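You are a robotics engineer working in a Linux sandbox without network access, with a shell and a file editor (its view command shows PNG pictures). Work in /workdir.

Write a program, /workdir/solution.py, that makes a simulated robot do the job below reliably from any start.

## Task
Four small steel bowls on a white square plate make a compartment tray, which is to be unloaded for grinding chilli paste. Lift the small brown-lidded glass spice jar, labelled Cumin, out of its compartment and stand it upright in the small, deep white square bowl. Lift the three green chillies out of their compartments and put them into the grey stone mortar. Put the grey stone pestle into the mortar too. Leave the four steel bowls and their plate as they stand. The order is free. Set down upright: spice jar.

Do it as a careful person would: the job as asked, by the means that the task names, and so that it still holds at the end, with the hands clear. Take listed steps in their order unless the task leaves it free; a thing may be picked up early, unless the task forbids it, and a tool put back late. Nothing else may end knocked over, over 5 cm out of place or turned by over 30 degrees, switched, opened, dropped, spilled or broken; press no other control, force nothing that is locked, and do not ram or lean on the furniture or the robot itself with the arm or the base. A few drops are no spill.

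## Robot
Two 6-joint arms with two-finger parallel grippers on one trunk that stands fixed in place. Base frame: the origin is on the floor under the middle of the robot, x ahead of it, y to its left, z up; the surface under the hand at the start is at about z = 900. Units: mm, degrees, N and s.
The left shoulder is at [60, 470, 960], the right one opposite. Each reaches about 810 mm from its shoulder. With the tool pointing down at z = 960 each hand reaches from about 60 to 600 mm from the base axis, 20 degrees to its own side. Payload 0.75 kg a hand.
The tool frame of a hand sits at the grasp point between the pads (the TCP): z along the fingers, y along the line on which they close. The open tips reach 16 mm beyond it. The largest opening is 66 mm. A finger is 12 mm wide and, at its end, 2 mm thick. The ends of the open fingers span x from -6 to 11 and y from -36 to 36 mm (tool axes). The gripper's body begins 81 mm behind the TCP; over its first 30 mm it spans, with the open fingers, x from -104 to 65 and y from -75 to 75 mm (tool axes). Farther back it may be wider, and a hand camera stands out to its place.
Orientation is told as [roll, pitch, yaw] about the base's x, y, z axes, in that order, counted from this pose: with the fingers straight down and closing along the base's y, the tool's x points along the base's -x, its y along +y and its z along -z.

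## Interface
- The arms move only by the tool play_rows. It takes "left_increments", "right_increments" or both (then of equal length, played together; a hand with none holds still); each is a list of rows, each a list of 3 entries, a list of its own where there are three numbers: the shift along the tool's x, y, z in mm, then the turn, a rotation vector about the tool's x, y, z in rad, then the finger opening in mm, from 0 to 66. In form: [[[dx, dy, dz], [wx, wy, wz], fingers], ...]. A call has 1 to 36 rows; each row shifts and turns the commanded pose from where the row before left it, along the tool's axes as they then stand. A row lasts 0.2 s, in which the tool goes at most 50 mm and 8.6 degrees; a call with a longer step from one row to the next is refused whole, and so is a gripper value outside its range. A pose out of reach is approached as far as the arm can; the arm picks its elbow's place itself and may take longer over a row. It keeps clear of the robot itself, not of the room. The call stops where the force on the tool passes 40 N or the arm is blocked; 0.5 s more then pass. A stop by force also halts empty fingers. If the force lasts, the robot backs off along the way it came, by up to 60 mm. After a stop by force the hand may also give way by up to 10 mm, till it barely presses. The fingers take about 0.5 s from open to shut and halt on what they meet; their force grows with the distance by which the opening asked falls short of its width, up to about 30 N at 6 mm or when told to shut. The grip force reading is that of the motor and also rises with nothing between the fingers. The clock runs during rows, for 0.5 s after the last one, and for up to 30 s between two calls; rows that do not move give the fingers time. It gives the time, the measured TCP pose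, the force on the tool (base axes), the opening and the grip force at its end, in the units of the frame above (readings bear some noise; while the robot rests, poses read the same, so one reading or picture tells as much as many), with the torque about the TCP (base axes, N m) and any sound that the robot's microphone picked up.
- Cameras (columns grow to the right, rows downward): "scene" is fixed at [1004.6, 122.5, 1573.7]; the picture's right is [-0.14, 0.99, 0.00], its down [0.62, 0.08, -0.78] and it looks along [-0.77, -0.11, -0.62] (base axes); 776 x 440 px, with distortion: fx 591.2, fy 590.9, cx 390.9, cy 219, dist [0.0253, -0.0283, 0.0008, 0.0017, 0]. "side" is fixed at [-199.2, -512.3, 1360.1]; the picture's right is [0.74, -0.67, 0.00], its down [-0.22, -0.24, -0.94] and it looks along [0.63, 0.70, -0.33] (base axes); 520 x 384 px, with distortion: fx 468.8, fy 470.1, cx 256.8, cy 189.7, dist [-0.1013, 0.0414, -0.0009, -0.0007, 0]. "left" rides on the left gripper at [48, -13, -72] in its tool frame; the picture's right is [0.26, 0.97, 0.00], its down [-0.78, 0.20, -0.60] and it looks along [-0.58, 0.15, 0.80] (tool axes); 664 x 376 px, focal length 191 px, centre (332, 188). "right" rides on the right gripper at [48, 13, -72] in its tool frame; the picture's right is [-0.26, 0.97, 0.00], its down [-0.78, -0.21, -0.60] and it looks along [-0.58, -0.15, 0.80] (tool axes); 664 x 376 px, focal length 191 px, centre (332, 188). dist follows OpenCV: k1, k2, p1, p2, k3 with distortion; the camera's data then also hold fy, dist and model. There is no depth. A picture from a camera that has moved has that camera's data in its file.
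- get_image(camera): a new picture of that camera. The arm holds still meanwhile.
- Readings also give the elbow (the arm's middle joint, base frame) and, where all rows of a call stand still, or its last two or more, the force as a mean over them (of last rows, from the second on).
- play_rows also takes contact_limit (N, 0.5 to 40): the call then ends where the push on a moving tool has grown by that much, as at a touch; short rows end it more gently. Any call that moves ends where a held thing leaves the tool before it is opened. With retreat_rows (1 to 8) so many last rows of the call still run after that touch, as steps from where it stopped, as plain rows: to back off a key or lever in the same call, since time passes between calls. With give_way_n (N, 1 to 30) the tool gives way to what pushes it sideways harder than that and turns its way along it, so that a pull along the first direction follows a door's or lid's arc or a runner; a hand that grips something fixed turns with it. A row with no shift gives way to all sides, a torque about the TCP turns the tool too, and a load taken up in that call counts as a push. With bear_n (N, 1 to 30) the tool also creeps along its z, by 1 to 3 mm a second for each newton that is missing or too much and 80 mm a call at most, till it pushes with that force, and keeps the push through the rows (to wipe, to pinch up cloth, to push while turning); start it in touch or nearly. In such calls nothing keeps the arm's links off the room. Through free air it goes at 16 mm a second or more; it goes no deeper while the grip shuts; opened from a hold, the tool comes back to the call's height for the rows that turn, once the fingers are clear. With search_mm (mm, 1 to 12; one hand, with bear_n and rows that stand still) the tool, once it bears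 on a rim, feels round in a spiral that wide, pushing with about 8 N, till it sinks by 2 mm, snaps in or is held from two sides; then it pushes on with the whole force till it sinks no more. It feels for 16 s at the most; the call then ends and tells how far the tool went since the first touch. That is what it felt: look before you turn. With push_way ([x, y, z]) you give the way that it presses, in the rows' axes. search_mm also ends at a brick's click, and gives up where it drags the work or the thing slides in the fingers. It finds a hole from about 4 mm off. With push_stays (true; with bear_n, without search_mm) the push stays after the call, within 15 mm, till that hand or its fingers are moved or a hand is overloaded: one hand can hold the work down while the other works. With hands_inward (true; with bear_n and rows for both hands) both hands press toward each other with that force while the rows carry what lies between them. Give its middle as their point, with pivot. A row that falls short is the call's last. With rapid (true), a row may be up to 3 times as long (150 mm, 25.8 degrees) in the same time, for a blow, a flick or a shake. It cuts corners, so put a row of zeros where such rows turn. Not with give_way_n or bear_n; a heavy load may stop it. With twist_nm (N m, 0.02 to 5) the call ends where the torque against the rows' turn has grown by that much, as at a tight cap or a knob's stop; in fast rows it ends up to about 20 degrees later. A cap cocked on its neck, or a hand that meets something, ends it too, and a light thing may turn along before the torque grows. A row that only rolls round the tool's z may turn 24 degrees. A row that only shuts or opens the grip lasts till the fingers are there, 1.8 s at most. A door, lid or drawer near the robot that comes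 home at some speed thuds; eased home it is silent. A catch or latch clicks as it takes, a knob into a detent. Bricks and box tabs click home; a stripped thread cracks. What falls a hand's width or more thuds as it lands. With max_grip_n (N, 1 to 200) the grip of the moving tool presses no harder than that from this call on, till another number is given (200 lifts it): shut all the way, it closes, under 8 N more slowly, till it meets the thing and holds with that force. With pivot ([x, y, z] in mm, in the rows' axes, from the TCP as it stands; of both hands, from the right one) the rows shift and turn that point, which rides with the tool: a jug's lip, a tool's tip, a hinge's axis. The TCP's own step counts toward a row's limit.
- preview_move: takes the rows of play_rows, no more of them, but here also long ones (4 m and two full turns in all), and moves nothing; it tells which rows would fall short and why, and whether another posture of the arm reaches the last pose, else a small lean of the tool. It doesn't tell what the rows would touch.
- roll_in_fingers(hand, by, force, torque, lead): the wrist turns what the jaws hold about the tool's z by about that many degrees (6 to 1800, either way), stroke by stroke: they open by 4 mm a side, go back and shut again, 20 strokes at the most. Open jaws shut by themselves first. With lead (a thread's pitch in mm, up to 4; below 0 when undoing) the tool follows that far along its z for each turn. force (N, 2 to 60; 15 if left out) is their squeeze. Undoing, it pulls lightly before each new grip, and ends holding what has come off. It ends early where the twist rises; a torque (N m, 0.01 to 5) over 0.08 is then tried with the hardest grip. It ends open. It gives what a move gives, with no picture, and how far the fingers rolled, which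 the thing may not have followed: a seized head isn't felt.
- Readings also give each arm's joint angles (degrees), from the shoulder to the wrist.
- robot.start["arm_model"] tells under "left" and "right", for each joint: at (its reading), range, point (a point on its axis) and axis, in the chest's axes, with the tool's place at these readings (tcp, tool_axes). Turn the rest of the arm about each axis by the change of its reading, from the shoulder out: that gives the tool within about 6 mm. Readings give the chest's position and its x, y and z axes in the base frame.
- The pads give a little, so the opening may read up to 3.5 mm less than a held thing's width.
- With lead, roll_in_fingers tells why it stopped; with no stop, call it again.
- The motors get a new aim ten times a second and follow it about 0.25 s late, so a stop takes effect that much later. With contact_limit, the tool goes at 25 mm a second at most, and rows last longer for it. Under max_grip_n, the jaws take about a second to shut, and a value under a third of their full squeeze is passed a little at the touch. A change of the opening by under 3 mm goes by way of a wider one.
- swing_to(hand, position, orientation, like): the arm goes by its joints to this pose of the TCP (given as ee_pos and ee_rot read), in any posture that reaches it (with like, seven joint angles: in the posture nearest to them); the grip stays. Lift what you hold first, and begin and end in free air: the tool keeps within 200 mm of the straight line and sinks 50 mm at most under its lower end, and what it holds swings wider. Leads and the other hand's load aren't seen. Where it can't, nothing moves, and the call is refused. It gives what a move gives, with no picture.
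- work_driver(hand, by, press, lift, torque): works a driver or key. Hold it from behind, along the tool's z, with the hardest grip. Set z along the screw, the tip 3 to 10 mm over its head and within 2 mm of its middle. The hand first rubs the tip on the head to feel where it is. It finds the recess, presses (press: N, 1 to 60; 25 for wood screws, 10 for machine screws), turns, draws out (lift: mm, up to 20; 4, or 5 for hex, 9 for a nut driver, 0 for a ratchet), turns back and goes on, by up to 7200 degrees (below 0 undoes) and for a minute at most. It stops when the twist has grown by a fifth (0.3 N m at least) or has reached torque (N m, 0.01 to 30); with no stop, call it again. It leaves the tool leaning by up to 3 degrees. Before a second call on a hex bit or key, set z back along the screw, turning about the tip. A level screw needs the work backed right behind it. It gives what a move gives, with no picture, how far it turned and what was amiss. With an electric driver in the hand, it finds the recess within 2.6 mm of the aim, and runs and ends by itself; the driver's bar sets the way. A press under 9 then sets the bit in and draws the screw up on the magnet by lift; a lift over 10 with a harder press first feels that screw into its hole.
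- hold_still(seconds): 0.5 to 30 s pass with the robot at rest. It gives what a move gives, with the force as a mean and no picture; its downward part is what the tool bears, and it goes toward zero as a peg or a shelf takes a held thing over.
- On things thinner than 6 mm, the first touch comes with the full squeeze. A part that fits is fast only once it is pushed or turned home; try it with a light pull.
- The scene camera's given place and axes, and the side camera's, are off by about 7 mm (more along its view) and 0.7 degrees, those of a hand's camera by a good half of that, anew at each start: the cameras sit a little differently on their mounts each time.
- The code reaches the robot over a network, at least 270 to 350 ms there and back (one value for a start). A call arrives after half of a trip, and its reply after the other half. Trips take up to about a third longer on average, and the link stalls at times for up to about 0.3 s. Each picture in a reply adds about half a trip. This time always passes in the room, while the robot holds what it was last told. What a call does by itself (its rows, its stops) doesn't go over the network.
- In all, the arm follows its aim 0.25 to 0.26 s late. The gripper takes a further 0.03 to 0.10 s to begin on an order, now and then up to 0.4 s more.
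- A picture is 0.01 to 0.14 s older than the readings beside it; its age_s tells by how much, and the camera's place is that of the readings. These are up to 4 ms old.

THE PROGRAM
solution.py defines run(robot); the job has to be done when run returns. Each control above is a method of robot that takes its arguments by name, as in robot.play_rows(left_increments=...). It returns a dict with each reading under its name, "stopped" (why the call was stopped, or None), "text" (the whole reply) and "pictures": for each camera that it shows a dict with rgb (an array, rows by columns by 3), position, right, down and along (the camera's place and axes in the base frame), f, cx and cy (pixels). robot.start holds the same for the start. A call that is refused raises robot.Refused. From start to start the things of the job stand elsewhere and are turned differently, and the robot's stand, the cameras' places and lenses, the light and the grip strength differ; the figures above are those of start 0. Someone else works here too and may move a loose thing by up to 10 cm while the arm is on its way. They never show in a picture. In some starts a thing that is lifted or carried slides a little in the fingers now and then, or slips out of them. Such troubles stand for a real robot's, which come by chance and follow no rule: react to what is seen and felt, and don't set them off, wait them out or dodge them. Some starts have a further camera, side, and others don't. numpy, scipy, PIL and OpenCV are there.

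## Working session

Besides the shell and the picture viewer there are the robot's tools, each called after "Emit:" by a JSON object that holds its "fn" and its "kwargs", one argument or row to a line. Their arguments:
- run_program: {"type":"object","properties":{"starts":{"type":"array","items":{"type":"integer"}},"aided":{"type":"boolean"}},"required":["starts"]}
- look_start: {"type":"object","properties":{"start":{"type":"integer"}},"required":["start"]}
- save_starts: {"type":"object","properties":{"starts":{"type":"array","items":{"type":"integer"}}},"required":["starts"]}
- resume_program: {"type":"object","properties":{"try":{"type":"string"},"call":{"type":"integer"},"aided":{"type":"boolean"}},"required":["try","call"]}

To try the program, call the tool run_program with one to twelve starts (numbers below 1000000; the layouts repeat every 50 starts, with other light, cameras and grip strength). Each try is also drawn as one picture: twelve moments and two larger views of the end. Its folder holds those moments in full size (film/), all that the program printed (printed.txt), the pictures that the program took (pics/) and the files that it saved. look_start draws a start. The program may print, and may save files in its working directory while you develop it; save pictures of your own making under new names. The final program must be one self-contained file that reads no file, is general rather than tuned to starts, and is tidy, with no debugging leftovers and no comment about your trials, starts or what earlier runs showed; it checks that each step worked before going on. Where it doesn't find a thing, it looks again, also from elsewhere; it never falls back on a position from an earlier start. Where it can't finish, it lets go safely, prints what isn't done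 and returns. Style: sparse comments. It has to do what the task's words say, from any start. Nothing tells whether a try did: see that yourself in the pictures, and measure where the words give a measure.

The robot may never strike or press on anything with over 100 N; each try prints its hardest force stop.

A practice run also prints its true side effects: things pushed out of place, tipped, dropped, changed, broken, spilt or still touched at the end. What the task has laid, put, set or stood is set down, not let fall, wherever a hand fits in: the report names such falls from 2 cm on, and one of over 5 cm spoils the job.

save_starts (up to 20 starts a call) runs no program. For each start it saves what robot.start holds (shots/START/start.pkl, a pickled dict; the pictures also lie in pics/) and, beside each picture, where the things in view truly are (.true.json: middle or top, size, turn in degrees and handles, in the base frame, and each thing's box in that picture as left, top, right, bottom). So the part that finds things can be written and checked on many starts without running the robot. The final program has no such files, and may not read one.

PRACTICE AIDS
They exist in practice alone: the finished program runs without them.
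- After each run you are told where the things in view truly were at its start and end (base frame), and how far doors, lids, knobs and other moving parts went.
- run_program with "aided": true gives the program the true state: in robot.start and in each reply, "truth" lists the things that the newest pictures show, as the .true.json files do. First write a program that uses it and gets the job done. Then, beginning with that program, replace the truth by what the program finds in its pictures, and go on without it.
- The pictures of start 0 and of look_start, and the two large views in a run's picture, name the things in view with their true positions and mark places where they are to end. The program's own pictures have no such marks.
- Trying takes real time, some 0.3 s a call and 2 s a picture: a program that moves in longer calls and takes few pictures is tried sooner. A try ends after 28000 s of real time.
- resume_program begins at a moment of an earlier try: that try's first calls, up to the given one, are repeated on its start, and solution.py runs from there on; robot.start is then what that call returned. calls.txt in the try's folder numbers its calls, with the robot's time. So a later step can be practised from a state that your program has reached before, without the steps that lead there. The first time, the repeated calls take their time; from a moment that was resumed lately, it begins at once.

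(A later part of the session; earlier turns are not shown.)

```bash
cd /workdir && cat src/d_see.py
```

```text
# ---------------------------------------------------------------- finding things

def ring(height, radius, angles, ball=0.0):
    return [(height, radius, ball, angle) for angle in angles]


def flanks(kind, stations, shade=0.0):
    return [probe for s in stations for probe in ring(s, SHAPES[kind].width_at(s) / 2 - shade, (0, 180))]


# Points on each silhouette, by cue: a ring's height and radius, a ball rolled along it, and the
# direction round the line of sight in which the silhouette is met (90 is along the thing's axis).
PROBES = {
    "chilli": {"green": flanks("chilli", (-52, -42, -31, -20, -9, 2, 13, 23, 33, 48))
               + ring(-56, 0, (250, 290), 3) + ring(35, 0, (40, 140), 7.5)},
    "pestle": dict.fromkeys(("stone", "light"), flanks("pestle", range(-62, 51, 16), 1.0)
                            + ring(-68, 6, (230, 270, 310), 7.5) + ring(56, 0, (35, 70, 110, 145), 19.3)),
    "jar": {"lid": ring(50.5, 19, range(0, 181, 60)) + ring(34.5, 19, range(180, 361, 60)),
            "brown": ring(50.5, 19, (30, 90, 150)) + flanks("jar", (46, 38), 0.5) + flanks("jar", (12, 6), 2)
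            + ring(1.5, 19.5, (225, 270, 315)),
            "light": flanks("jar", (-12, -34)) + ring(-50, 21, (240, 300))},
    "mortar": {"stone": ring(89, 64, range(0, 360, 12)) + ring(47, 14, range(190, 351, 16), 46)},
    "bowl": {"white": np.arange(0, 360, 12)},
}
# The cue that marks a thing, its blob's radius, the blob's station and the heights at which it may lie.
MARKS = {"chilli": ("green", 8, 15, range(908, 1005, 8)), "pestle": ("light", 17, 40, (919,)),
         "jar": ("lid", 17, 42, range(921, 1002, 10))}
UPRIGHT = np.cos(np.radians(7))
STANDING = np.array([1, 1, 0, 0, 0, 1, 0, 0.0])
FREEDOM = {"chilli": np.array([1, 1, 1, 1, 1, 1, 0.5, 0.5]), "pestle": np.array([1, 1, 1, 1, 1, 1, 0, 0.0]),
           "jar": np.array([1, 1, 1, 1, 1, 1, 0, 0.0]), "mortar": STANDING, "bowl": STANDING}


def silhouette(poses, probes, viewpoint):
    """For many poses of a thing: points on its silhouette, the outward directions, and the depth of material."""
    centre, axis = poses.centre[:, None], poses.axis[:, None]
    if poses.kind == "bowl":
        corner = np.clip(heading(probes) * 75, [-47.5, -42, 0], [47.5, 42, 0])
        outward = unit(heading(probes) * 75 - corner)
        turn = poses.frame.transpose(0, 2, 1)
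        return centre + (corner + 20 * outward + 56 * UP) @ turn, outward @ turn, 20.0
    height, radius, ball, angle = np.array(probes).T[..., None]
    middle = centre + height * axis
    if poses.bend.any():
        middle = middle + bow(height) * np.sum(poses.frame[..., :2] * poses.bend[..., None, :], -1)[:, None]
    sight = unit(middle - viewpoint)
    across = unit(np.cross(sight, axis))
    outward = np.cos(np.radians(angle)) * across + np.sin(np.radians(angle)) * np.cross(across, sight)
    spoke = unit(outward - np.sum(outward * axis, -1, keepdims=True) * axis)
    return middle + radius * spoke + ball * outward, outward, radius + ball


def evidence(poses, view, slack):
    """For many poses: how well the silhouette is borne out, and how much of it is in view, both per probe."""
    contrasts = []
    for cue, probes in PROBES[poses.kind].items():
        points, outward, depth = silhouette(poses, probes, view.position)
        margin = slack + 1.2 * norm(points - view.position)[..., None] / view.eye.focal
        inside = view.cue_at(cue, points - np.minimum(margin, depth) * outward)
        outside = view.cue_at(cue, points + margin * outward)
        if poses.kind in ("pestle", "mortar"):
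            contrasts.append(inside - outside - (cue == "light") * outside ** 2)
        else:
            contrasts.append(inside - outside - 0.5 * (1 - inside))
    if poses.kind == "pestle":  # it is told by its grain before a light ground, by its lightness before a dark one
        contrasts = np.where(np.greater(*np.nansum(contrasts, 2))[:, None], *contrasts)
    else:
        contrasts = np.concatenate(contrasts, 1)
    return np.nansum(contrasts, 1) / contrasts.shape[1], np.isfinite(contrasts).mean(1)


def nearness(view, point):
    return min((300 / norm(point - view.position)) ** 2, 2)


def support(poses, views, slack):
    """Evidence summed over views. A view that speaks against a pose counts as nothing: it may be obstructed."""
    return sum(np.maximum(evidence(poses, view, slack), 0) * nearness(view, poses.centre.mean(0)) for view in views)


def match(poses, views, slack):
    contrast, seen = support(poses, views, slack)
    return contrast / (seen + 0.4)


def judge(thing, view):
    """How well the visible part of a thing matches a view, and how much of it that is."""
    contrast, seen = np.ravel(evidence(thing.varied(np.zeros((1, 8))), view, 2.0))
    return contrast / max(seen, 0.1), seen


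def refine(thing, views, spread, slack=3.0, loyalty=0.002):
    """Fit a pose to the views by the cross-entropy method. `spread` holds the ways and amounts it may be off."""
    views = [view for view in views if judge(thing, view)[1] > 0.2]
    if not views:
        return thing, 0.0
    shares = [judge(thing, view)[1] for view in views]
    ways = np.diag(spread)[spread > 0] if spread.ndim == 1 else spread
    mean, root = np.zeros(len(ways)), np.eye(len(ways))
    random = np.random.default_rng(0)
    for shrink in np.geomspace(1, 0.08, 9):
        trials = mean + random.standard_normal((30 * len(ways), len(ways))) @ root.T
        poses, strain, scores = thing.varied(trials @ ways), loyalty * np.sum(trials ** 2, 1), 0.0
        for view, share in zip(views, shares):
            contrast, seen = np.maximum(evidence(poses, view, slack * shrink), 0)
            scores += share * nearness(view, thing.centre) * (contrast / np.maximum(seen, share) - strain)
        elite = trials[np.argsort(-scores)[:len(trials) // 8]] - mean
        root = np.linalg.cholesky(elite.T @ elite / len(elite) + (0.15 * shrink) ** 2 * np.eye(len(ways)))
        mean = mean + elite.mean(0)
    return thing.varied(mean @ ways), match(thing.varied(mean[None] @ ways), views, 1.5)[0]


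def find_container(kind, views, middle=(470, 30), span=(240, 360)):
    """The best fit of the bowl or the mortar within a part of the counter, with its score."""
    x, y, yaw = lattice(*(np.arange(m - s, m + s + 1, 12) for m, s in zip(middle, span)),
                        range(0, 180, 30) if kind == "bowl" else [0]).T
    poses = Thing(kind, np.c_[x, y, 0 * x + COUNTER], rot("z", yaw[:, None]))
    scores, fits = match(poses, views, 8.0), []
    for _ in range(4):
        best = scores.argmax()
        scores[(norm(poses.centre - poses.centre[best]) < 30) & (np.abs(yaw - yaw[best]) < 45)] = -1
        fits.append(refine(poses[best], views, 7 * STANDING, 8.0))
    return max(fits, key=lambda pair: pair[1])


def blobs(kind, views, count):
    """Places where the views agree on a patch of the thing's colour and size."""
    cue, radius, _, heights = MARKS[kind]
    cell = 4 if radius < 10 else 6
    xs, ys = np.arange(200, 720, cell), np.arange(-460, 520, cell)
    points = lattice(heights, xs, ys)[:, [1, 2, 0]]
    total, seen = 0.0, 0.7
    for view in views:
        values = view.cue_at(cue, points)
        total, seen = total + np.nan_to_num(values), seen + np.isfinite(values)
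    volume = (total / seen).reshape(len(heights), len(xs), len(ys))
    inner, outer = (gaussian_filter(volume, np.array([0, k, k]) * radius / cell) for k in (0.55, 1.3))
    response = (inner - outer) * inner
    reach = int(max(radius, 24) / cell) | 1
    peaks = np.flatnonzero((response == maximum_filter(response, (5, reach, reach))) & (response > 0.01))
    return points[peaks[np.argsort(-response.ravel()[peaks])[:count]]]


def find(kind, views, count=1):
    """Search the whole counter for `count` things; returns separate fits with their scores, best first."""
    slopes = {"chilli": range(-40, 41, 20), "pestle": [2], "jar": (-20, 0, 25, 50, 70, 90)}[kind]
    slides = {"chilli": (-12, 5, 22), "pestle": range(-15, 101, 14), "jar": [0]}[kind]
    azimuth, slope, slide = lattice(range(0, 360, 10), slopes, slides).T
    frames = frame_along(heading(azimuth, slope))
    offsets = frames[..., 2] * (slide[:, None] - MARKS[kind][2])
    slack = min(MARKS[kind][1] / 2, 8)
    rough = []
    for point in blobs(kind, views, 8 + 4 * count):
        poses = Thing(kind, point + offsets, frames)
        best = poses[support(poses, views, slack)[0].argmax()]
        rough.append((best, match(best[None], views, slack)[0]))
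    rough = sorted(rough, key=lambda pair: -pair[1])[:2 + 2 * count]
    spread = 7 * (STANDING if kind == "pestle" else FREEDOM[kind])
    return separate([fit_either_way(thing, views, spread, slack) for thing, score in rough if score > 0.12])


def fit_either_way(thing, views, spread, slack):
    """Refine a pose and its likeliest rival, the rod reversed or the jar upright; returns the better one."""
    fit = refine(thing, views, spread, slack)
    if thing.kind == "jar":
        rival = refine(Thing("jar", fit[0].point(38) - 38 * UP), views, spread * (np.arange(8) < 3), slack)
        return rival if fit[0].axis[2] > UPRIGHT or rival[1] > 0.95 * fit[1] else fit
    rival = refine(fit[0].reversed(), views, spread, slack)
    return max(fit, rival, key=lambda pair: support(pair[0].varied(np.zeros((1, 8))), views, 0.5)[0])


def find_inside(kind, mortar, views):
    """Rods that stand in the mortar and lean on its rim, with their scores."""
    azimuth, slope, aside, out = lattice(range(0, 360, 8), range(30, 81, 10), range(-24, 25, 12), range(20, 81, 10)).T
    axes = -heading(azimuth, slope)
    girth = SHAPES[kind].width_at(-20) / 2
    rest = mortar.centre + 52 * heading(azimuth + aside) + 89 * UP + girth * heading(azimuth, slope + 90)
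    poses = Thing(kind, rest - (SHAPES[kind].low + out[:, None]) * axes, frame_along(axes))
    gap = mortar.distance(poses.point(55)) - SHAPES[kind].width_at(55) / 2
    poses = poses[(gap > -3) & (gap < 20) & (poses.point(55)[:, 2] > COUNTER + 15)]
    scores, fits = match(poses, views, 3.0), []
    for _ in range(5 if kind == "chilli" else 2):
        best = poses[scores.argmax()]
        scores[norm(poses.point(-35) - best.point(-35)) < 14] = -1
        fits.append(refine(best, views, 3 * FREEDOM[kind]))
    return separate(fits)


def separate(fits):
    kept = []
    for thing, score in sorted(fits, key=lambda pair: -pair[1]):
        if all(np.percentile(other.distance(thing.surface()), 35) > 6 for other, _ in kept):
            kept.append((thing, score))
    return kept


def align(arms, landmarks, views):
    """Shift the arms' models so that both hands see the landmarks at the same places."""
    slopes, misses = [], []
    for (index, thing), view in product(enumerate(landmarks, len(arms)), views):
        if judge(thing, view)[1] < 0.7:
            continue
        seen = refine(thing, [view], np.array([9, 9, 0, 0, 0, 0, 0, 0.0]), 7)[0]
        if judge(seen, view)[0] > 0.35:
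            across = frame_along(unit(seen.point(50) - view.position))[:, :2].T
            signs = np.zeros(len(arms) + len(landmarks))
            signs[[arms.index(view.eye.arm), index]] = 1, -1
            slopes.append(np.kron(signs, across))
            misses.append(across @ (thing.centre - seen.centre))
    if not slopes:
        return
    doubt = np.ravel([(5, 5, 1.5)] * len(arms) + [(50, 50, 10 if t.kind == "jar" else 1.5) for t in landmarks])
    fit = least_squares(lambda x: np.r_[(np.array(slopes) @ x - misses).ravel() / 2, x / doubt], 0 * doubt,
                        loss="soft_l1", f_scale=1.5)
    for arm, shift in zip(arms, fit.x.reshape(-1, 3)):
        arm.displace(shift)
```

```bash
cd /workdir && cat src/e_plan.py
```

```text
# ---------------------------------------------------------------- planning

CLUTTER = COUNTER + 40  # low dishes may stand anywhere, so only fingers go beneath this height
STATIONS = {"chilli": {-10: 0, -20: 3, 5: 3, 20: 4, -32: 14},  # where a thing may be held, and at what cost
            "pestle": {-18: 0, -32: 2, 0: 10, -55: 20, 45: 25}, "jar": {12: 0, 0: 6, 42: 12}}
PINCH = {"chilli": (2.0, 0.0, 6.0), "pestle": (2.0, 0.0, 2.0), "jar": (2.0, 0.0, 3.0)}
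CONTAINER = {"jar": "bowl", "chilli": "mortar", "pestle": "mortar"}


def clearance(spheres, positions, frames, obstacles, floor):
    """The least gap between the hand, at each of the given tool poses, and its surroundings."""
    points = positions[:, None] + spheres[:, :3] @ frames.transpose(0, 2, 1)
    gaps = points[..., 2] - floor
    for thing in obstacles:
        near = np.all(np.abs(points - thing.centre) < max(thing.shape.radius, thing.shape.high) + 55, -1)
        gaps[near] = np.minimum(gaps[near], thing.distance(points[near]))
    return (gaps - spheres[:, 3]).min(1)


def gape(width):
    return min(OPEN, width + (17 if width < 20 else 24))


def hand_frames(arm, poses, tilts, leans=(0,)):
    """Tool frames that close across rods at the given poses, as (pose index, frame, slant).

    The slant is the angle from the tool's x to the rod's axis.
    """
    index, tilt, lean, flip = lattice(np.arange(len(poses.centre)), tilts, leans, (-1, 1)).T
    rods = poses[index.astype(int)]
    bearing = arm.bearing(rods.centre)
    z = unit(heading(bearing, tilt - 90) + np.tan(np.radians(lean))[:, None] * heading(bearing + 90))
    y = flip[:, None] * unit(np.cross(z, rods.axis) + 1e-6 * heading(bearing + 90))
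    frame = np.stack([np.cross(y, z), y, z], -1)
    along = np.einsum("ni,nij->nj", rods.axis, frame)
    return index.astype(int), frame, np.degrees(np.arctan2(along[:, 2], along[:, 0]))


def postures(arm, position, frame, width, obstacles, floor=COUNTER):
    """Costs and joint angles of tool poses at which the fingers work on something of the given width."""
    spheres, shut = hand_spheres(arm.side, gape(width)), hand_spheres(arm.side, width)
    spheres = np.r_[spheres, shut[shut[:, 2] > -1]]
    tips = position[:, 2] + (frame[:, 2] @ spheres[spheres[:, 2] > 7, :3].T).min(1)
    shortfall = np.maximum(floor + 1 - tips, 0)
    position = position + shortfall[:, None] * UP
    q, keep = arm.inverse(position, frame)
    keep &= shortfall < 8
    floors = np.where(spheres[:, 2] < -75, CLUTTER, COUNTER - 12)
    gap, chilli_gap = (clearance(spheres, position[keep], frame[keep],
                                 [thing for thing in obstacles if (thing.kind == "chilli") == light], floors)
                       for light in (False, True))
    cost = np.full(len(q), np.inf)
    cost[keep] = np.where(gap > 0, 0.3 * np.maximum(12 - gap, 0) ** 2, np.inf) + np.maximum(8 - chilli_gap, 0) ** 2 / 12
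    return (cost + shortfall + (q[:, 3] / 20) ** 2 + (np.maximum(60 - q[:, 2], 0) / 5) ** 2
            + (q[:, 5] / 90) ** 2 + (frame[:, 2, 1] / 0.22) ** 2), q


def holds(arm, poses, costs, station, obstacles, tilts, leans=(0,), floor=COUNTER):
    """All sound ways to hold a rod by its `station` at the given poses, as (cost, slant, joint angles)."""
    index, frame, slant = hand_frames(arm, poses, tilts, leans)
    keep = np.abs(np.sin(np.radians(slant))) < 0.87
    position = poses[index[keep]].point(station) - frame[keep] @ PINCH[poses.kind]
    cost, q = postures(arm, position, frame[keep], poses.shape.width_at(station), obstacles, floor)
    return [values[np.isfinite(cost)] for values in (cost + costs[index[keep]], slant[keep], q)]


def goals(arm, kind, container, contents):
    """Poses, with their costs, in which a thing may be let go in its container."""
    if kind == "jar":
        shifts = lattice((0, -6, 6), (0, -6, 6), [51.0])
        return (Thing(kind, container.centre + shifts @ container.frame.T, [np.eye(3)] * len(shifts)),
                2 * norm(shifts[:, :2]))
    if kind == "chilli":
        slopes, ends, spots, rest = (53, 60, 67, 75), (60, -60), (-14, 0, 14), 22
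    else:
        slopes, ends, spots, rest = (48, 56, 64, 74, 85), [56], (-8, 0, 8), 46
    slope, end, swing, ahead, aside, lift = lattice(slopes, ends, (-60, -30, 0, 30, 60, 180), spots, spots,
                                                    (0, 7, 15)).T
    azimuth = arm.bearing(container.centre) + swing
    down = heading(azimuth, -slope)
    feet = ahead[:, None] * heading(azimuth) + aside[:, None] * heading(azimuth + 90) + (rest + lift)[:, None] * UP
    poses = Thing(kind, container.centre + feet - np.abs(end)[:, None] * down,
                  frame_along(np.sign(end)[:, None] * down))
    stations = np.arange(-50, 51, 10)
    points = np.array([poses.point(s) for s in stations])
    girth = np.array([[SHAPES[kind].width_at(s) / 2] for s in stations])
    rim_gap = np.where(points[..., 2] > COUNTER + 65, container.distance(points) - girth, 50).min(0)
    costs = 0.8 * lift + np.where(rim_gap > 2, (rim_gap - 2) / 8, (2 - rim_gap) / 1.5) ** 2 + 12 * (end < 0)
    for other in contents:
        costs += (np.maximum(girth - other.distance(points), 0).max(0) / 7) ** 2
    best = np.concatenate([np.argsort(np.where((end == e) & (slope == s), costs, np.inf))[:40]
                           for e, s in product(ends, slopes)])
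    return poses[best], costs[best]


def resting_places(kind, obstacles):
    """For each of twelve directions: a pose, with its cost, lying on the free counter among the known things."""
    front = min(thing.centre[0] for thing in obstacles)
    x, y, azimuth = lattice(front + np.arange(30, 181, 30), range(-120, 301, 30), range(0, 360, 30)).T
    poses = Thing(kind, np.c_[x, y, 0 * x + COUNTER + SHAPES[kind].radius - 2], frame_along(heading(azimuth)))
    points = np.array([poses.point(s) for s in (-60, 0, 60)])
    room = np.min([thing.distance(points).min(0) - 45 * (thing.kind == "compartment") for thing in obstacles], 0)
    costs = (np.maximum(70 - room, 0) / 8) ** 2 + (y / 100) ** 2 + ((x - front) / 70) ** 2
    best = costs.reshape(-1, 12).argmin(0) * 12 + np.arange(12)
    return poses[best], costs[best]


def plan_pick(arm, thing, places, obstacles):
    """The best grasp that also allows one of the places, as (cost, station, joint angles)."""
    floor = max(COUNTER, thing.surface()[:, 2].min() - (12 if thing.centre[2] > COUNTER + 36 else 2))
    best = np.inf, None, None
    for station, reluctance in STATIONS[thing.kind].items():
        pick_cost, slant, q = holds(arm, thing[None], np.zeros(1), station, obstacles,
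                                    np.arange(-42, 80, 4), np.arange(-42, 43, 6), floor)
        pick_cost += reluctance + (np.sin(np.radians(slant)) / 0.3) ** 2
        if pick_cost.min(initial=np.inf) >= best[0]:
            continue
        put_cost, put_slant, _ = holds(arm, *places, station, obstacles, np.arange(-10, 92, 4))
        if thing.kind != "jar":  # the heavier end droops once the rod is lifted
            slant = slant + 0.35 * (8 - station) * np.cos(np.radians(slant))
        total = np.where(angle_between(slant[:, None], put_slant) < 2.5, put_cost, np.inf).min(1, initial=np.inf)
        total += pick_cost
        if total.min() < best[0]:
            best = total.min(), station, q[total.argmin()]
    return best


def plan_place(arm, places, obstacles):
    """Joint angles that bring the load, as it sits in the fingers, to the best of the places; or None."""
    load, (poses, costs) = arm.load, places
    index, frame, slant = hand_frames(arm, poses, np.arange(-20, 96, 3))
    mismatch = angle_between(slant, np.degrees(np.arctan2(load.axis[2], load.axis[0])))
    keep = mismatch < (10 if load.kind == "jar" else 20)
    if not keep.any():
        return None
    rods = poses[index[keep]]
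    foot = -52 * rods.axis[:, 2:]
    position = rods.point(foot) - np.einsum("nij,nj->ni", frame[keep], load.point(foot))
    cost, q = postures(arm, position, frame[keep], arm.opening + 1, obstacles)
    cost += costs[index[keep]] + (mismatch[keep] / 3) ** 2 + norm(q - arm.joints) / 20
    return q[cost.argmin()] if np.isfinite(cost.min()) else None


def is_placed(thing, container):
    if thing.kind == "jar":
        x, y, z = container.local(thing.point(-51))
        return thing.axis[2] > UPRIGHT and max(abs(x), abs(y)) < 32 and z < 16
    lowest = min((container.local(thing.point(s)) for s in (-50, 50)), key=lambda point: point[2])
    return norm(lowest[:2]) < 52 and lowest[2] < 76 and norm(container.local(thing.centre)[:2]) < 52


def juts_from(container, thing):
    x, y, z = container.local(thing.centre)
    return np.hypot(x, y) < 60 or (np.hypot(x, y) < 125 and z > 40 and abs(thing.axis[2]) > 0.3)
```

```bash
cd /workdir && cat src/f_job.py
```

```text
# ---------------------------------------------------------------- the job

COUNT = {"jar": 1, "chilli": 3, "pestle": 1}
SQUEEZE = {"jar": 22, "chilli": 11, "pestle": 200}
SURE = {"jar": 0.3, "chilli": 0.33, "pestle": 0.37, "mortar": 0.2, "bowl": 0.35}
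LEEWAY = {**FREEDOM, "jar": np.array([1, 1, 1, 0.1, 0.1, 0.1, 0, 0])}  # one camera alone misjudges the jar's tilt
GIVE = {"jar": (15, 14), "chilli": (4, 7), "pestle": (7, 22)}  # how far a load may slide and droop in the fingers
PARKED = np.array([0, -20, 90, 0, 90, 0.0])
HEADROOM = COUNTER + 85

# Viewpoints of the left hand (point, distance, tilt, roll); the right hand mirrors them.
WALL_VIEWS = [((600, 350, 1130), 290, 65, -55), ((620, 200, 1150), 290, 75, 0), ((560, 150, 1100), 290, 60, 55)]
SURVEY_VIEWS = [((370, 300, 930), 400, 10, 55), ((470, 200, 930), 400, 20, 55), ((350, 60, 930), 400, 18, 30),
                ((500, 20, 930), 390, 24, 15), ((370, -110, 930), 400, 30, -45), ((420, 200, 930), 380, 12, -10)]
WIDER_VIEWS = [((280, 400, 910), 330, 0, 20), ((520, 420, 910), 330, 16, 0), ((620, 220, 910), 350, 24, -30),
               ((620, -40, 910), 360, 30, 0), ((440, 100, 910), 310, 0, -70), ((270, 100, 910), 330, 0, -20)]

Grasp = namedtuple("Grasp", "cost arm station q stopovers")


class Job:
    def __init__(self, robot):
        self.robot = robot
        self.arms = [Arm(robot, "right"), Arm(robot, "left")]
        self.eyes = {arm: Eye(arm) for arm in self.arms}
        self.containers, self.compartments, self.tray_untouched = {}, [], True
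        self.loose, self.placed, self.delivered = [], [], []
        self.views, self.failures = [], dict.fromkeys(COUNT, 0)

    def other(self, arm):
        return self.arms[1 - self.arms.index(arm)]

    def obstacles(self):
        return [*self.containers.values(), *self.compartments, *self.loose, *self.placed]

    def goals(self, arm, kind):
        return goals(arm, kind, self.containers[CONTAINER[kind]], self.placed)

    # moving and looking

    def travel(self, arm, q):
        """Move to a posture by a route that stays above everything on the counter."""
        spheres = hand_spheres(arm.side, OPEN)
        if arm.load is not None:
            spheres = np.r_[spheres, np.insert(arm.load.surface(), 3, 0.0, axis=1)]
        ends = [(joints, arm.forward(joints)[0][2]) for joints in (arm.joints, q)]
        for top in min(ends[0][1], ends[1][1]) + np.arange(0, 240, 15):
            route = [arm.shifted(joints, max(top - height, 0) * UP) for joints, height in ends]
            positions, frames = map(np.array, zip(*map(arm.forward, np.linspace(*route, 16))))
            if clearance(spheres, positions, frames, self.obstacles(), HEADROOM).min() > 20:
                break
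        other = self.other(arm)
        mine = np.concatenate([arm.body(joints) for joints in (*np.linspace(*route, 10), q)])
        theirs = other.body(other.joints)
        if (norm(mine[:, None, :3] - theirs[:, :3]) - mine[:, 3:] - theirs[:, 3]).min() < 35:
            self.stand_aside(other)
        arm.move(*route, q)

    def stand_aside(self, arm):
        if arm.load is None:
            arm.move(arm.raised(arm.joints, max(1130 - arm.pose[0][2], 0)), PARKED)
        else:
            position, frame = arm.pose
            frame = rot("z", 10 * arm.side - arm.joints[0]) @ frame
            aside = arm.inverse(arm.shoulder + 480 * heading(10 * arm.side) + 190 * UP, frame)[0]
            arm.move(arm.shifted(arm.joints, max(1150 - position[2], 0) * UP), aside)

    def view(self, arm):
        return View(self.eyes[arm], self.other(arm))

    def look(self, arm, point, distance, tilt, roll=0):
        self.travel(arm, self.eyes[arm].aimed_at(point, distance, tilt, roll))
        return self.view(arm)

    def tour(self, viewpoints):
        views = []
        for arm in self.arms:
            if norm(self.other(arm).joints - PARKED) > 15:
                self.stand_aside(self.other(arm))
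            arm.grip = OPEN
            views += [self.look(arm, (x, -arm.side * y, z), distance, tilt, -arm.side * roll)
                      for (x, y, z), distance, tilt, roll in viewpoints]
        return views

    def watch(self, arm, container):
        q = self.eyes[arm].aimed_at(container.centre + 75 * UP, 350, 38)
        if np.abs(q - arm.joints).max() > 4 or arm.grip < OPEN:
            arm.grip = OPEN
            self.travel(arm, q)

    # taking stock

    def calibrate(self):
        room = room_frame(self.robot.start["pictures"]["scene"])
        views = self.tour(WALL_VIEWS + SURVEY_VIEWS)
        for eye in self.eyes.values():
            own = [view for view in views if view.eye is eye]
            eye.calibrate_mount(own)
            eye.calibrate_joints(own, room)
            eye.calibrate_colour(own[len(WALL_VIEWS):])
            self.views += own[len(WALL_VIEWS):]
        for view in self.views:
            view.place()
        fits = [find_container(kind, self.views) for kind in ("bowl", "mortar")]
        fits += find("pestle", self.views)[:1] + find("jar", self.views)[:1]
        align(self.arms, [thing for thing, score in fits if score > 0.7 * SURE[thing.kind]], self.views)
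        for view in self.views:
            view.place()

    def read_views(self):
        """Sort what the views show into loose and placed things; returns the sightings that are in doubt."""
        fits = [find_container(kind, self.views) for kind in ("bowl", "mortar")]
        self.containers = {thing.kind: thing for thing, score in fits if score > SURE[thing.kind]}
        self.loose, self.placed, doubtful = [], [], []
        for kind, count in COUNT.items():
            container = self.containers.get(CONTAINER[kind])
            if container is None:
                continue
            delivered, things = [thing for thing in self.delivered if thing.kind == kind], []
            for thing, score in find(kind, self.views, count):
                surplus = kind != "jar" and len(things) + len(delivered) >= count
                if score > SURE[kind] + (0.2 if kind == "chilli" and juts_from(container, thing) else 0.1 * surplus):
                    things.append(thing)
                elif score > 0.5 * SURE[kind] and (kind == "jar" or not juts_from(container, thing)):
                    doubtful.append(thing)
            loose = [thing for thing in things[:count] if not is_placed(thing, container)]
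            self.loose += loose
            # rods hide each other in the mortar, so one that was put there and lies nowhere else counts as placed
            self.placed += (things if kind == "jar" else delivered[::-1])[:count - len(loose)]
        return doubtful

    def clear_up(self, doubtful):
        """Look closely at doubtful sightings of what is lacking, and for rods that fell into the mortar."""
        for thing in doubtful:
            if thing.kind in self.lacking(self.loose + self.placed):
                with suppress(Setback):
                    thing = self.inspect(self.arms[int(thing.centre[1] > 0)], thing)[0]
                    placed = is_placed(thing, self.containers[CONTAINER[thing.kind]])
                    (self.placed if placed else self.loose).append(thing)
        mortar = self.containers.get("mortar")
        for kind in ("chilli", "pestle") if mortar else ():
            for thing, score in find_inside(kind, mortar, self.views):
                if score > 0.2 and is_placed(thing, mortar) and kind in self.lacking(self.loose + self.placed):
                    self.placed.append(thing)

    def lacking(self, things):
        return [kind for kind, count in COUNT.items() for _ in range(count - sum(t.kind == kind for t in things))]

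    def take_stock(self):
        if self.views:
            self.views = self.tour(SURVEY_VIEWS)
        else:
            self.calibrate()
        self.read_views()
        if self.lacking(self.loose + self.placed):
            self.views += self.tour(WIDER_VIEWS)
            self.clear_up(self.read_views())
        self.delivered = [thing for thing in self.delivered if CONTAINER[thing.kind] not in self.containers]
        self.delivered += self.placed
        if self.tray_untouched:
            self.compartments = [Thing("compartment", [*thing.centre[:2], COUNTER]) for thing in self.loose
                                 if thing.kind != "pestle" and thing.centre[2] > COUNTER + 35]

    def next_things(self):
        """The jar stands in the chillies' way, and the pestle goes in only when all else is seen to be in place."""
        def rank(thing):
            room_at_stem = min([other.distance(thing.point(50)[None])[0] for other in self.loose
                                if other is not thing and other.kind == "chilli"] + [20])
            return list(COUNT).index(thing.kind), -room_at_stem - thing.centre[0] / 3
        things = sorted((thing for thing in self.loose if self.failures[thing.kind] < 2 + 2 * COUNT[thing.kind]), key=rank)
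        return [thing for thing in things if thing.kind != "pestle"] or things

    # picking

    def best_grasp(self, thing, at_hand=None, stopovers=None):
        plans = []
        for arm in self.arms:
            cost, station, q = plan_pick(arm, thing, stopovers or self.goals(arm, thing.kind), self.obstacles())
            plans.append(Grasp(cost - 10 * (arm is at_hand), arm, station, q, stopovers))
        return min(plans, key=lambda plan: plan.cost)

    def choose_grasp(self, thing, at_hand=None):
        """Where no hand can both take a thing and deliver it, it is laid on the counter in between."""
        grasp = self.best_grasp(thing, at_hand)
        if grasp.cost > 80:
            poses, costs = resting_places(thing.kind, self.obstacles())
            costs += [min(self.best_grasp(poses[i]).cost, 999) + 45 for i in range(len(costs))]
            grasp = min(grasp, self.best_grasp(thing, at_hand, (poses, costs)), key=lambda plan: plan.cost)
        if grasp.q is None:
            raise Setback(f"no hand can take the {thing.kind} as it lies")
        return grasp

    def inspect(self, arm, thing, roll=0):
        arm.grip = OPEN
        views = [self.look(arm, thing.centre, 270, 36), self.look(arm, thing.centre, 260, 0, roll)]
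        thing, score = fit_either_way(thing, views, 6 * LEEWAY[thing.kind], 5.0)
        if min(score / 0.8, judge(thing, views[1])[0] / 1.2) < SURE[thing.kind]:
            raise Setback(f"the {thing.kind} is not where it was seen")
        return thing, views

    def pick(self, thing):
        kind, arm, grasp = thing.kind, None, self.choose_grasp(thing)
        for _ in self.arms:
            if grasp.arm is not arm:
                arm = grasp.arm
                self.watch(self.other(arm), self.containers[CONTAINER[kind]])
                thing, views = self.inspect(arm, thing, grasp.q[5])
                grasp = self.choose_grasp(thing, arm)
        _, arm, station, q, _ = grasp
        position, frame = arm.forward(q)
        reach, width = position - thing.point(station), thing.shape.width_at(station)
        arm.grip = gape(width)
        self.travel(arm, arm.shifted(q, -80 * frame[:, 2]))
        for back in (40 if kind == "jar" else 26, 0):
            views += [self.view(arm)] * 2
            thing = refine(thing, views, 4 * LEEWAY[kind])[0]
            if judge(thing, views[-1])[0] < 0.7 * SURE[kind]:
                raise Setback(f"the {kind} has moved")
            q = arm.inverse(thing.point(station) + reach, frame)[0]
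            arm.move(arm.shifted(q, -back * frame[:, 2]), step=16)
        arm.settle(q)
        self.tray_untouched = False
        arm.set_grip(0, max_grip_n=SQUEEZE[kind])
        if not 0.3 < arm.opening / width < 1.45:
            raise Setback(f"the fingers missed the {kind}")
        arm.take(thing)
        arm.move(arm.shifted(q, 70 * UP), step=18)
        self.check_load(arm)
        return grasp

    def check_load(self, arm):
        """Make sure that the load is still held, and see how it sits in the fingers now."""
        arm.check_hold()
        position, frame = arm.pose
        thing = arm.load.moved(position, frame)
        slide, droop = GIVE[thing.kind]
        turns = (frame * [2, droop, 3]).T
        swings = np.cross(np.radians(turns), thing.centre - position - frame @ PINCH[thing.kind])
        ways = np.zeros((8, 8))
        ways[:3, :3] = slide * thing.axis, 2 * frame[:, 1], 1.5 * np.cross(thing.axis, frame[:, 1])
        ways[3:6, :6], ways[6:, 6:] = np.c_[swings, turns], 4 * np.eye(2)
        leeway = LEEWAY[thing.kind]
        seen, score = refine(thing, [self.view(arm)], (ways * leeway[:, None])[leeway > 0], loyalty=0.01)
        if score > 0.22:
            arm.take(seen)

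    # placing

    def stands_still(self, container, helper):
        self.watch(helper, container)
        seen, score = find_container(container.kind, [self.view(helper)], container.centre[:2], (108, 108))
        return score > 0.5 * SURE[seen.kind] and norm(seen.centre - container.centre) < 14

    def find_again(self, container, helper):
        self.stand_aside(self.other(helper))
        views = []
        for shifts in ([(0, 0, 50), (-60, 30, 50), (60, -30, 50)], [(0, 110, 50), (0, -110, 50)]):
            views += [self.look(helper, container.centre + shift, 360, 16) for shift in shifts]
            seen, score = find_container(container.kind, views, container.centre[:2], (144, 144))
            if score > SURE[seen.kind]:
                return seen
        raise Setback(f"the {container.kind} is not to be seen")

    def follow(self, container, helper):
        """Check on a container with the free hand; returns whether it stands where it was known to."""
        if self.stands_still(container, helper):
            return True
        seen = self.find_again(container, helper)
        shift = seen.centre - container.centre
        if norm(shift) < 10:
            return True
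        self.containers[seen.kind] = seen
        for thing in self.placed:
            thing.centre += shift * (CONTAINER[thing.kind] == seen.kind)
        self.watch(helper, seen)
        return False

    def over(self, arm, q, level):
        """The posture above `q` in which the lowest point of the load is at the given level."""
        return arm.shifted(q, (level - arm.load.moved(*arm.forward(q)).surface()[:, 2].min()) * UP)

    def deliver(self, arm):
        kind, aim, steady = arm.load.kind, None, False
        for attempt in range(7):
            container = self.containers[CONTAINER[kind]]
            rim = COUNTER + container.shape.high
            q = plan_place(arm, self.goals(arm, kind), self.obstacles())
            if q is None:
                raise Setback(f"the {arm.name} hand cannot bring the {kind} into the {container.kind}")
            if steady and norm(arm.forward(q)[1] - aim).max() < 0.15 * attempt:
                if norm(arm.pose[0] - arm.forward(self.over(arm, q, rim + 35))[0]) > 50:
                    self.travel(arm, self.over(arm, q, rim + 35))
                arm.move(self.over(arm, q, rim + 12), step=18)
                self.placed.append(self.set_down(arm, q))
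                return self.delivered.append(self.placed[-1])
            aim = arm.forward(q)[1]
            self.travel(arm, self.over(arm, q, rim + 35))
            self.check_load(arm)
            steady = self.follow(container, self.other(arm))
        raise Setback(f"the {container.kind} does not stay in place")

    def lay_aside(self, arm, places=None):
        q = plan_place(arm, places or resting_places(arm.load.kind, self.obstacles()), self.obstacles())
        if q is None:
            raise Setback(f"there is no room to lay the {arm.load.kind} down")
        self.travel(arm, arm.shifted(q, 90 * UP))
        arm.move(arm.shifted(q, 45 * UP), step=18)
        self.set_down(arm, q)

    def lower_in_place(self, arm):
        points = arm.load.moved(*arm.pose).surface()
        spheres = np.r_[arm.body(arm.joints), np.insert(points, 3, 0.0, axis=1)]
        depths = np.arange(0, 300, 3)
        gaps = clearance(spheres, -depths[:, None] * UP, np.eye(3)[None], self.obstacles(), COUNTER)
        q, reached = arm.inverse(arm.pose[0] - depths[np.argmax(gaps < 3)] * UP, arm.pose[1])
        if reached:
            self.set_down(arm, q)

    def set_down(self, arm, q):
        arm.check_hold()
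        arm.move(arm.shifted(q, 30 * UP), q, step=13, free=False)
        arm.check_hold()
        if arm.pose[0][2] - arm.forward(q)[0][2] > 42:
            arm.move(arm.shifted(arm.joints, 30 * UP), step=18)
            raise Setback(f"something is in the way of the {arm.load.kind}")
        thing = arm.load.moved(*arm.pose)
        self.release(arm)
        return thing

    def release(self, arm):
        arm.load = None
        arm.move(arm.joints, free=False)  # takes the strain off, so that the hand does not jump as it opens
        arm.set_grip(arm.opening + 14, wait=4)
        back = arm.shifted(arm.joints, -36 * arm.pose[1][:, 2])
        arm.move(back, step=16, free=False)
        arm.grip = min(arm.grip + 20, OPEN)
        arm.move(arm.shifted(back, 70 * UP), step=20)

    # the whole

    def attempt(self, step, *arguments):
        try:
            step(*arguments)
            return True
        except Setback as trouble:
            print(trouble)
            return False

    def transfer(self, thing):
        self.loose.remove(thing)
        grasp = self.pick(thing)
        if grasp.stopovers:
            self.lay_aside(grasp.arm, grasp.stopovers)
        else:
            self.deliver(grasp.arm)

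    def free_hands(self):
        for arm in self.arms:
            for way in (self.deliver, self.lay_aside, self.lower_in_place):
                if arm.holding:
                    self.attempt(way, arm)
            if arm.load is not None or arm.pose[0][2] < HEADROOM + 50:
                self.attempt(self.release, arm)

    def carry_out(self):
        for rounds_left in range(14, -1, -1):
            if self.attempt(self.take_stock):
                things = self.next_things()
                if not things or not rounds_left:
                    break
                for thing in things:
                    if not self.attempt(self.transfer, thing):
                        self.failures[thing.kind] += 1
                        break
            self.free_hands()
        for arm in self.arms:
            self.attempt(self.stand_aside, arm)
        for kind in self.lacking(self.placed):
            print(f"Not done: a {kind} is not known to be in the {CONTAINER[kind]}.")


def run(robot):
    Job(robot).carry_out()
```

```bash
cd /workdir && cat dev/spy.py dev/stub.py dev/S dev/L dev/h.py dev/ed.py dev/res2.py; ls dev runs
```

```text
# development-only logging wrapped round the real code
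import pickle,time,traceback,sys
np.set_printoptions(suppress=True,linewidth=200,precision=1)
_K={'spice jar':'jar','square bowl':'bowl','chilli':'chilli','mortar':'mortar','pestle':'pestle'}
_S=dict(truth=[],clock=0,views=[],moves=[],events=[],calls=0)
_LOG=open('log.txt','w')
def _P(*a): print('%4d'%_S['clock'],*a,file=_LOG,flush=True)
def _t(t):
    c=t.centre; s='%s(%d,%d,%d)'%(t.kind,*c.round())
    if t.kind in COUNT: s+=' az%d el%d'%(np.degrees(np.arctan2(t.axis[1],t.axis[0])),np.degrees(np.arcsin(np.clip(t.axis[2],-1,1))))
    T=[u for u in _S['truth'] if _K.get(u['name'])==t.kind]
    if T:
        u=min(T,key=lambda u:norm(u['centre']-c)); e=c-u['centre']
        if t.kind not in COUNT: e[2]=0
        s+=' err[%d,%d,%d]'%tuple(e.round())
        if t.kind in COUNT: s+=' y%d t%d z%d-%d'%(u['yaw'],u['tilt'],*u['foot_top_z'])
    return s
def _wrap(owner,name,after=None,before=None):
    f=owner[name] if isinstance(owner,dict) else getattr(owner,name)
    def g(*a,**k):
        caller=sys._getframe(1).f_code.co_name
        if before: before(*a)
        t0=time.process_time(); r=f(*a,**k); _S['dt']=time.process_time()-t0; _S['caller']=caller
        if after: after(r,*a)
        return r
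    owner.__setitem__(name,g) if isinstance(owner,dict) else setattr(owner,name,g)
def _state(t): return (t.kind,t.centre,t.frame,t.bend)
def _ev(name,thing,views,**k): _S['events'].append(dict(name=name,thing=thing and _state(thing),views=[v.id for v in views],clock=_S['clock'],**k))
def _view(r,v,*a): v.id=len(_S['views']); v.truth=_S['last']; v.clock=_S['clock']; _S['views'].append(v)
_wrap(View,'__init__',_view)
G=globals()
_wrap(G,'find',lambda r,k,v,*a:_P('  find',k,'v%d/%d'%(v[-1].id,len(v)),*['| %.2f %s'%(s,_t(t) if s>.6*SURE[k] and (i<COUNT.get(k,1) or s>SURE[k]) else '') for i,(t,s) in enumerate(r[:COUNT.get(k,1)+1])]))
_wrap(G,'find_container',lambda r,k,v,*a:_P('  find',k,'v%d/%d'%(v[-1].id,len(v)),'%.2f'%r[1],_t(r[0])))
_wrap(G,'find_inside',lambda r,k,m,v,*a:(_ev('inside',m,v,kind=k),_P('  inside',k,*['| %.2f %s'%(s,_t(t) if s>.18 else '') for t,s in r[:4]])))
def _refine(r,t,views,*a):
    if _S['caller'] not in('fit_either_way','align','find_inside','find','find_container'):
        _ev(_S['caller'],t,views,out=_state(r[0])); _P('   ',_S['caller'],'v%d'%views[-1].id,'%.2f'%r[1],_t(r[0]),*['%.2f/%.1f'%judge(r[0],v) for v in list(dict.fromkeys(views))[-3:]])
_wrap(G,'refine',_refine)
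_wrap(G,'fit_either_way',lambda r,t,views,*a:_S['caller']!='find' and (_ev('inspect',t,views,out=_state(r[0])),_P('    inspect v%d %.2f'%(views[-1].id,r[1]),_t(r[0]),*['%.2f/%.1f'%judge(r[0],v) for v in views])))
_wrap(Job,'choose_grasp',lambda r,*_:_P('    plan',r.arm.name,'%.0f'%r.cost,r.station,r.q.round(),'RELAY' if r.stopovers else '','%.1fs'%_S['dt']))
_wrap(G,'plan_place',lambda q,a,*_:_P('    place',None) if q is None else _P('    place',q.round(),a.forward(q)[0],_t(a.load.moved(*a.forward(q))).split(' err')[0]))
_wrap(G,'align',lambda r,arms,*_:[_P(a.name,a.offset,a.drift) for a in arms])
_wrap(Job,'read_views',lambda r,j:(_ev('stock',None,j.views),_P('STOCK doubt',len(r),'loose',[t.kind for t in j.loose],'placed',[t.kind for t in j.placed])))
_wrap(Job,'pick',before=lambda j,t,*a:_P('PICK',_t(t),'call',_S['calls']))
_wrap(Job,'release',before=lambda j,a,*_:_P('  release at',a.pose[0]))
_wrap(Arm,'set_grip',lambda r,a,*_:_P('    grip',a.grip,'->',a.opening,a.pose[0]))
def _move(r,a,*w):
    _S['moves'].append(dict(h=a.name,w=w,q=a.joints,cmd=a.command,read=a.read_pose,rq=a.read_joints,play=a.play,trim=a.trim,caller=_S['caller']))
    if _S['caller'] not in('travel','stand_aside'): _P('      move',_S['caller'],'miss',a.pose[0]-a.forward(w[-1])[0],'g',a.opening,'F%d'%norm(a.force))
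_wrap(Arm,'move',_move)
_wrap(Setback,'__init__',lambda r,s,*a:_P('SETBACK',*a))
class _Robot:
    def __init__(s,r): s.r=r; s.start=r.start; s.Refused=r.Refused
    def get_image(s,**k):
        _S['calls']+=1; r=s.r.get_image(**k); T=_S['last']=r.get('truth',[])
        for t in T:
            U=[u for u in _S['truth'] if u['name']==t['name']]
            if U and t['name'] in('square bowl','mortar','pestle','spice jar'):
                d=np.subtract(t['centre'],U[0]['centre'])
                if norm(d)>3 and abs(d[2])<3 and t['foot_top_z'][0]<912: _P('MOVED',t['name'],d,'yaw',U[0]['yaw'],t['yaw'],'v%d'%len(_S['views']))
        _S['truth']=T+[u for u in _S['truth'] if u['name'] not in [t['name'] for t in T] or (u['name']=='chilli' and all(t['name']!='chilli' or norm(np.subtract(t['centre'],u['centre']))>60 for t in T) and u['foot_top_z'][1]<965)]
        return {'pictures':r['pictures']}
    def __getattr__(s,n):
        def f(**k):
            _S['calls']+=1; r=dict(getattr(s.r,n)(**k)); _S['clock']=r.get('clock',0); r.pop('truth',0)
            x=[k for k in r if 'sound' in k or 'heard' in k]
            if r['stopped'] or x: _P('REPLY',r['stopped'],[(k,r[k]) for k in x],r['left_grip_width'],r['right_grip_width'],r['left_ee_pos'],r['right_ee_pos'])
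            return r
        return f
_run=run
def run(robot):
    try:
        _run(_Robot(robot)); T=robot.get_image(camera='scene').get('truth',[]); C={t['name']:t for t in _S['truth']+T}
        for t in T:
            if _K.get(t['name']) in COUNT: _P('FINAL',t['name'],np.subtract(t['centre'],C['square bowl' if 'jar' in t['name'] else 'mortar']['centre'][:2]+[0]).round(),'t',t['tilt'],t['foot_top_z'])
    except Exception: _P(traceback.format_exc()); raise
    finally:
        V=_S['views']; E={v.eye.arm.name:v.eye for v in V}
        pickle.dump(dict(start={k:v for k,v in robot.start.items()},events=_S['events'],moves=_S['moves'],
            eyes={h:dict(shift=e.shift,skew=e.skew,cast=e.cast,white=e.white,offset=e.arm.offset,drift=e.arm.drift) for h,e in E.items()},
            views=[dict({k:x for k,x in v.__dict__.items() if k not in('eye','cues')},h=v.eye.arm.name) for v in V]),open('log.pkl','wb'))
        _P('END cpu %.0f'%time.process_time())
import glob
for n in sorted(glob.glob('/workdir/src/*.py'))+['/workdir/dev/spy.py']:
    exec(compile(open(n).read(),n,'exec'))
#!/bin/bash
# S NNN : short summary of all runs with that number
for d in $(ls -d /workdir/runs/$1_* | sort -V); do echo "== $(basename $d) $(grep -c PICK $d/log.txt) picks, down: $(grep set_down $d/log.txt | sed -E 's/.*miss \[ *[^ ]+ +[^ ]+ +([^] ]+) *\].*(F[0-9]+)/\1\2/' | tr '\n' ' ')"
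grep "SETBACK\|MOVED\|REPLY\|RELAY\|Trace" $d/log.txt | sed 's/  */ /g' | cut -c1-110 | head -${N:-8}
grep FINAL $d/log.txt | sed -E 's/.*FINAL (.)[a-z ]* /\1/; s/\.0?//g; s/  */ /g; s/\[ /[/g; s/ t [0-9]+ \[([0-9]+),.*/\1/' | tr '\n' ' '; echo; done
#!/bin/bash
# L run from to
awk -v a=$2 -v b=$3 '$1>=a && $1<=b' /workdir/runs/$1/log.txt | grep -v 'move \(release\|deliver\)\|release at'"${4:+\\|$4}" | sed 's/  */ /g' | cut -c1-${W:-170}
import sys,pickle,json,time,types,glob,os
for n in sorted(glob.glob('/workdir/src/*.py')): exec(compile(open(n).read(),n,'exec'))
np.set_printoptions(suppress=True,linewidth=200,precision=1)
KIND={'spice jar':'jar','square bowl':'bowl','chilli':'chilli','mortar':'mortar','pestle':'pestle'}
def things(T):
    out=[]
    for t in T:
        k=KIND.get(t['name'])
        if k in('chilli','pestle'): out.append(Thing(k,t['centre'],frame_along(heading(t['yaw']))))
        elif k=='jar': out.append(Thing(k,np.add(t['centre'],[0,0,1.5])))
        elif k: out.append(Thing(k,t['centre'][:2]+[900],rot('z',t['yaw'])))
    return out
def survey_data(s):
    log,st=pickle.load(open(f'/workdir/runs/007_start{s}/log.pkl','rb'))
    rb=types.SimpleNamespace(start=st); A={h:Arm(rb,h) for h in('right','left')}; E={h:Eye(A[h]) for h in A}
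    V=[];T={}
    for e in log:
        for t in e['truth']: T[t['name'],tuple(np.round(np.array(t['centre'])/30+.37))]=t
        h=e['cam']
        if h not in A: continue
        a=A[h]; a.read_joints=e['q'][h]; a.read_pose=a.forward(a.read_joints); a.opening=e['g'][h]
        rb.get_image=lambda camera:dict(pictures={h:e['pic']})
        o=A['left' if h=='right' else 'right']; o.read_joints=e['q'][o.name]; v=View(E[h],o); v.tag=e['tag']; V.append(v)
    return A,E,V,things(T.values())
def draw(v,W,col=(255,0,255),im=None,sc=1):
    if im is None: im=cv2.resize(v.picture['rgb'][:,:,::-1],None,fx=sc,fy=sc,interpolation=cv2.INTER_CUBIC)
    for t in W:
        for cue,pr in PROBES[t.kind].items():
            P=silhouette(t.varied(np.zeros((1,8))),pr,v.position)[0][0]
            for u in (v.project(P)+.5)*sc-.5:
                if abs(u).max()<3000: cv2.circle(im,tuple(u.round().astype(int).tolist()),1,col,-1)
    return im
def sheet(f,ims,n=3):
    ims=list(ims)
    while len(ims)%n: ims.append(ims[0]*0)
    cv2.imwrite(f,np.vstack([np.hstack(ims[i:i+n]) for i in range(0,len(ims),n)]))

def err(t,W):
    u=min((w for w in W if w.kind==t.kind),key=lambda w:norm(w.centre-t.centre))
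    a=np.degrees(np.arccos(np.clip(abs(t.frame[:,0]@u.frame[:,0]) if t.kind=='bowl' else t.axis@u.axis,-1,1)))
    return '%d,%d,%d/%d'%(*(t.centre-u.centre).round(),round(a))

def load(name):
    d=sorted(glob.glob(f'/workdir/runs/*{name}'))[-1] if '_' not in str(name) else f'/workdir/runs/{name}'
    L=pickle.load(open(d+'/log.pkl','rb'))
    rb=types.SimpleNamespace(start=L['start']); A={h:Arm(rb,h) for h in('right','left')}; E={h:Eye(A[h]) for h in A}
    for h,e in L['eyes'].items():
        A[h].offset=e.pop('offset'); A[h].displace(e.pop('drift')); E[h].__dict__.update(e)
    V=[]
    for x in L['views']:
        v=View.__new__(View); v.__dict__.update(x); v.eye=E[x['h']]; V.append(v)
    return A,E,V,L
def th(s): return Thing(*s)
def crop(v,c,r=90,size=300,cue=None,W=(),col=(255,0,255),W2=()):
    c=np.array(c,float); u=v.project(c); h=r*v.eye.focal/max((c-v.position)@v.axes[2],30); s=size/2/h
    M=np.array([[s,0,size/2-s*u[0]],[0,s,size/2-s*u[1]]])
    im=v.picture['rgb'][:,:,::-1]
    if cue:
        q=v.cues[cue]; im=np.repeat((np.nan_to_num(q)*255).astype(np.uint8)[...,None],3,2); im[np.isnan(q)]=(90,0,0)
    im=cv2.warpAffine(np.ascontiguousarray(im),M,(size,size),flags=cv2.INTER_LINEAR)
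    for WW,cc in((W,col),(W2,(0,255,255))):
      for t in WW:
        for cue,pr in PROBES[t.kind].items():
            for p in v.project(silhouette(t.varied(np.zeros((1,8))),pr,v.position)[0][0]):
                p=M@np.r_[p,1]
                if abs(p).max()<3000: cv2.circle(im,tuple(p.round().astype(int).tolist()),1,cc,-1)
    cv2.putText(im,str(v.id)+v.h[0],(3,14),0,.5,(0,255,255),1)
    return im
def sub(f,a,b):
    f='/workdir/src/'+f; s=open(f).read(); assert s.count(a)==1,(f,a,s.count(a)); open(f,'w').write(s.replace(a,b))
def between(f,a,b,new):
    f='/workdir/src/'+f; s=open(f).read(); i=s.index(a); j=s.index(b,i) if b else len(s); open(f,'w').write(s[:i]+new+s[j:])
G,A,C,D,P,J='a_geometry.py b_arm.py c_eye.py d_see.py e_plan.py f_job.py'.split()
import glob,pickle,os
for n in sorted(glob.glob('/workdir/src/*.py')): exec(compile(open(n).read(),n,'exec'))
np.set_printoptions(suppress=True,linewidth=200,precision=1)
def run(robot):
    L=pickle.load(open('/workdir/runs/008_start1/log.pkl','rb'))
    class R:
        start={**L['start'],**{a:b for a,b in robot.start.items() if a!='pictures'}}
        def __getattr__(s,n): return getattr(robot,n)
    j=Job(R()); j.take_stock(); m=j.containers['mortar']
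    F=find_inside('chilli',m,j.views); print([(t.centre,t.axis,s) for t,s in F])
    t=min((t for t,s in F),key=lambda t:norm(t.centre-[507,71,959])); j.placed=j.placed[:1]
    STATIONS['chilli']={-20:0,-32:0,-42:0}; SURE['chilli']=0.1
    print(j.choose_grasp(t)[:4])
    g=j.pick(t); print(g.arm.opening,[u for u in robot.get_image(camera='scene')['truth'] if u['name']=='chilli']); j.deliver(g.arm)
dev:
L
S
__pycache__
a.txt
aided1.py
an1.py
b.txt
c.py
c2.py
c3.py
cal.py
e.py
ed.py
exp1.py
ft.py
g1.png
g2.png
grid.py
h.py
j1.py
j2.py
j3.py
j4.py
j5.py
j6.py
j7.py
j8.py
j9.py
k1.py
k2.py
kin.py
lg.py
m1.png
m1.py
m2.png
m2.py
man.py
man2.py
mg.py
mkdata.py
mont.py
ov.py
ov2.py
p1.py
p2.py
rect.py
res1.py
res2.py
spy.py
stub.py
survey1.py
t1.py
t10.py
t2.py
t3.py
t4.py
t5.py
t6.py
t7.py
t8.py
t9.py
t_cov.py
t_plan.py
tab.py
var.txt

runs:
002_start0
003_start0
003_start1
003_start11
003_start16
003_start3
003_start8
004_start0
005_start0
006_start0
007_start0
007_start1
007_start10
007_start11
007_start2
007_start3
007_start4
007_start5
007_start6
007_start7
007_start8
007_start9
008_start0
008_start1
009_start0
009_start1
009_start2
009_start3
010_start10
010_start11
010_start2
010_start3
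010_start4
010_start5
011_start5
012_start5
013_start5
014_start5
015_start50
015_start51
015_start52
015_start53
015_start54
015_start56
015_start57
015_start58
015_start59
015_start60
016_start51
```

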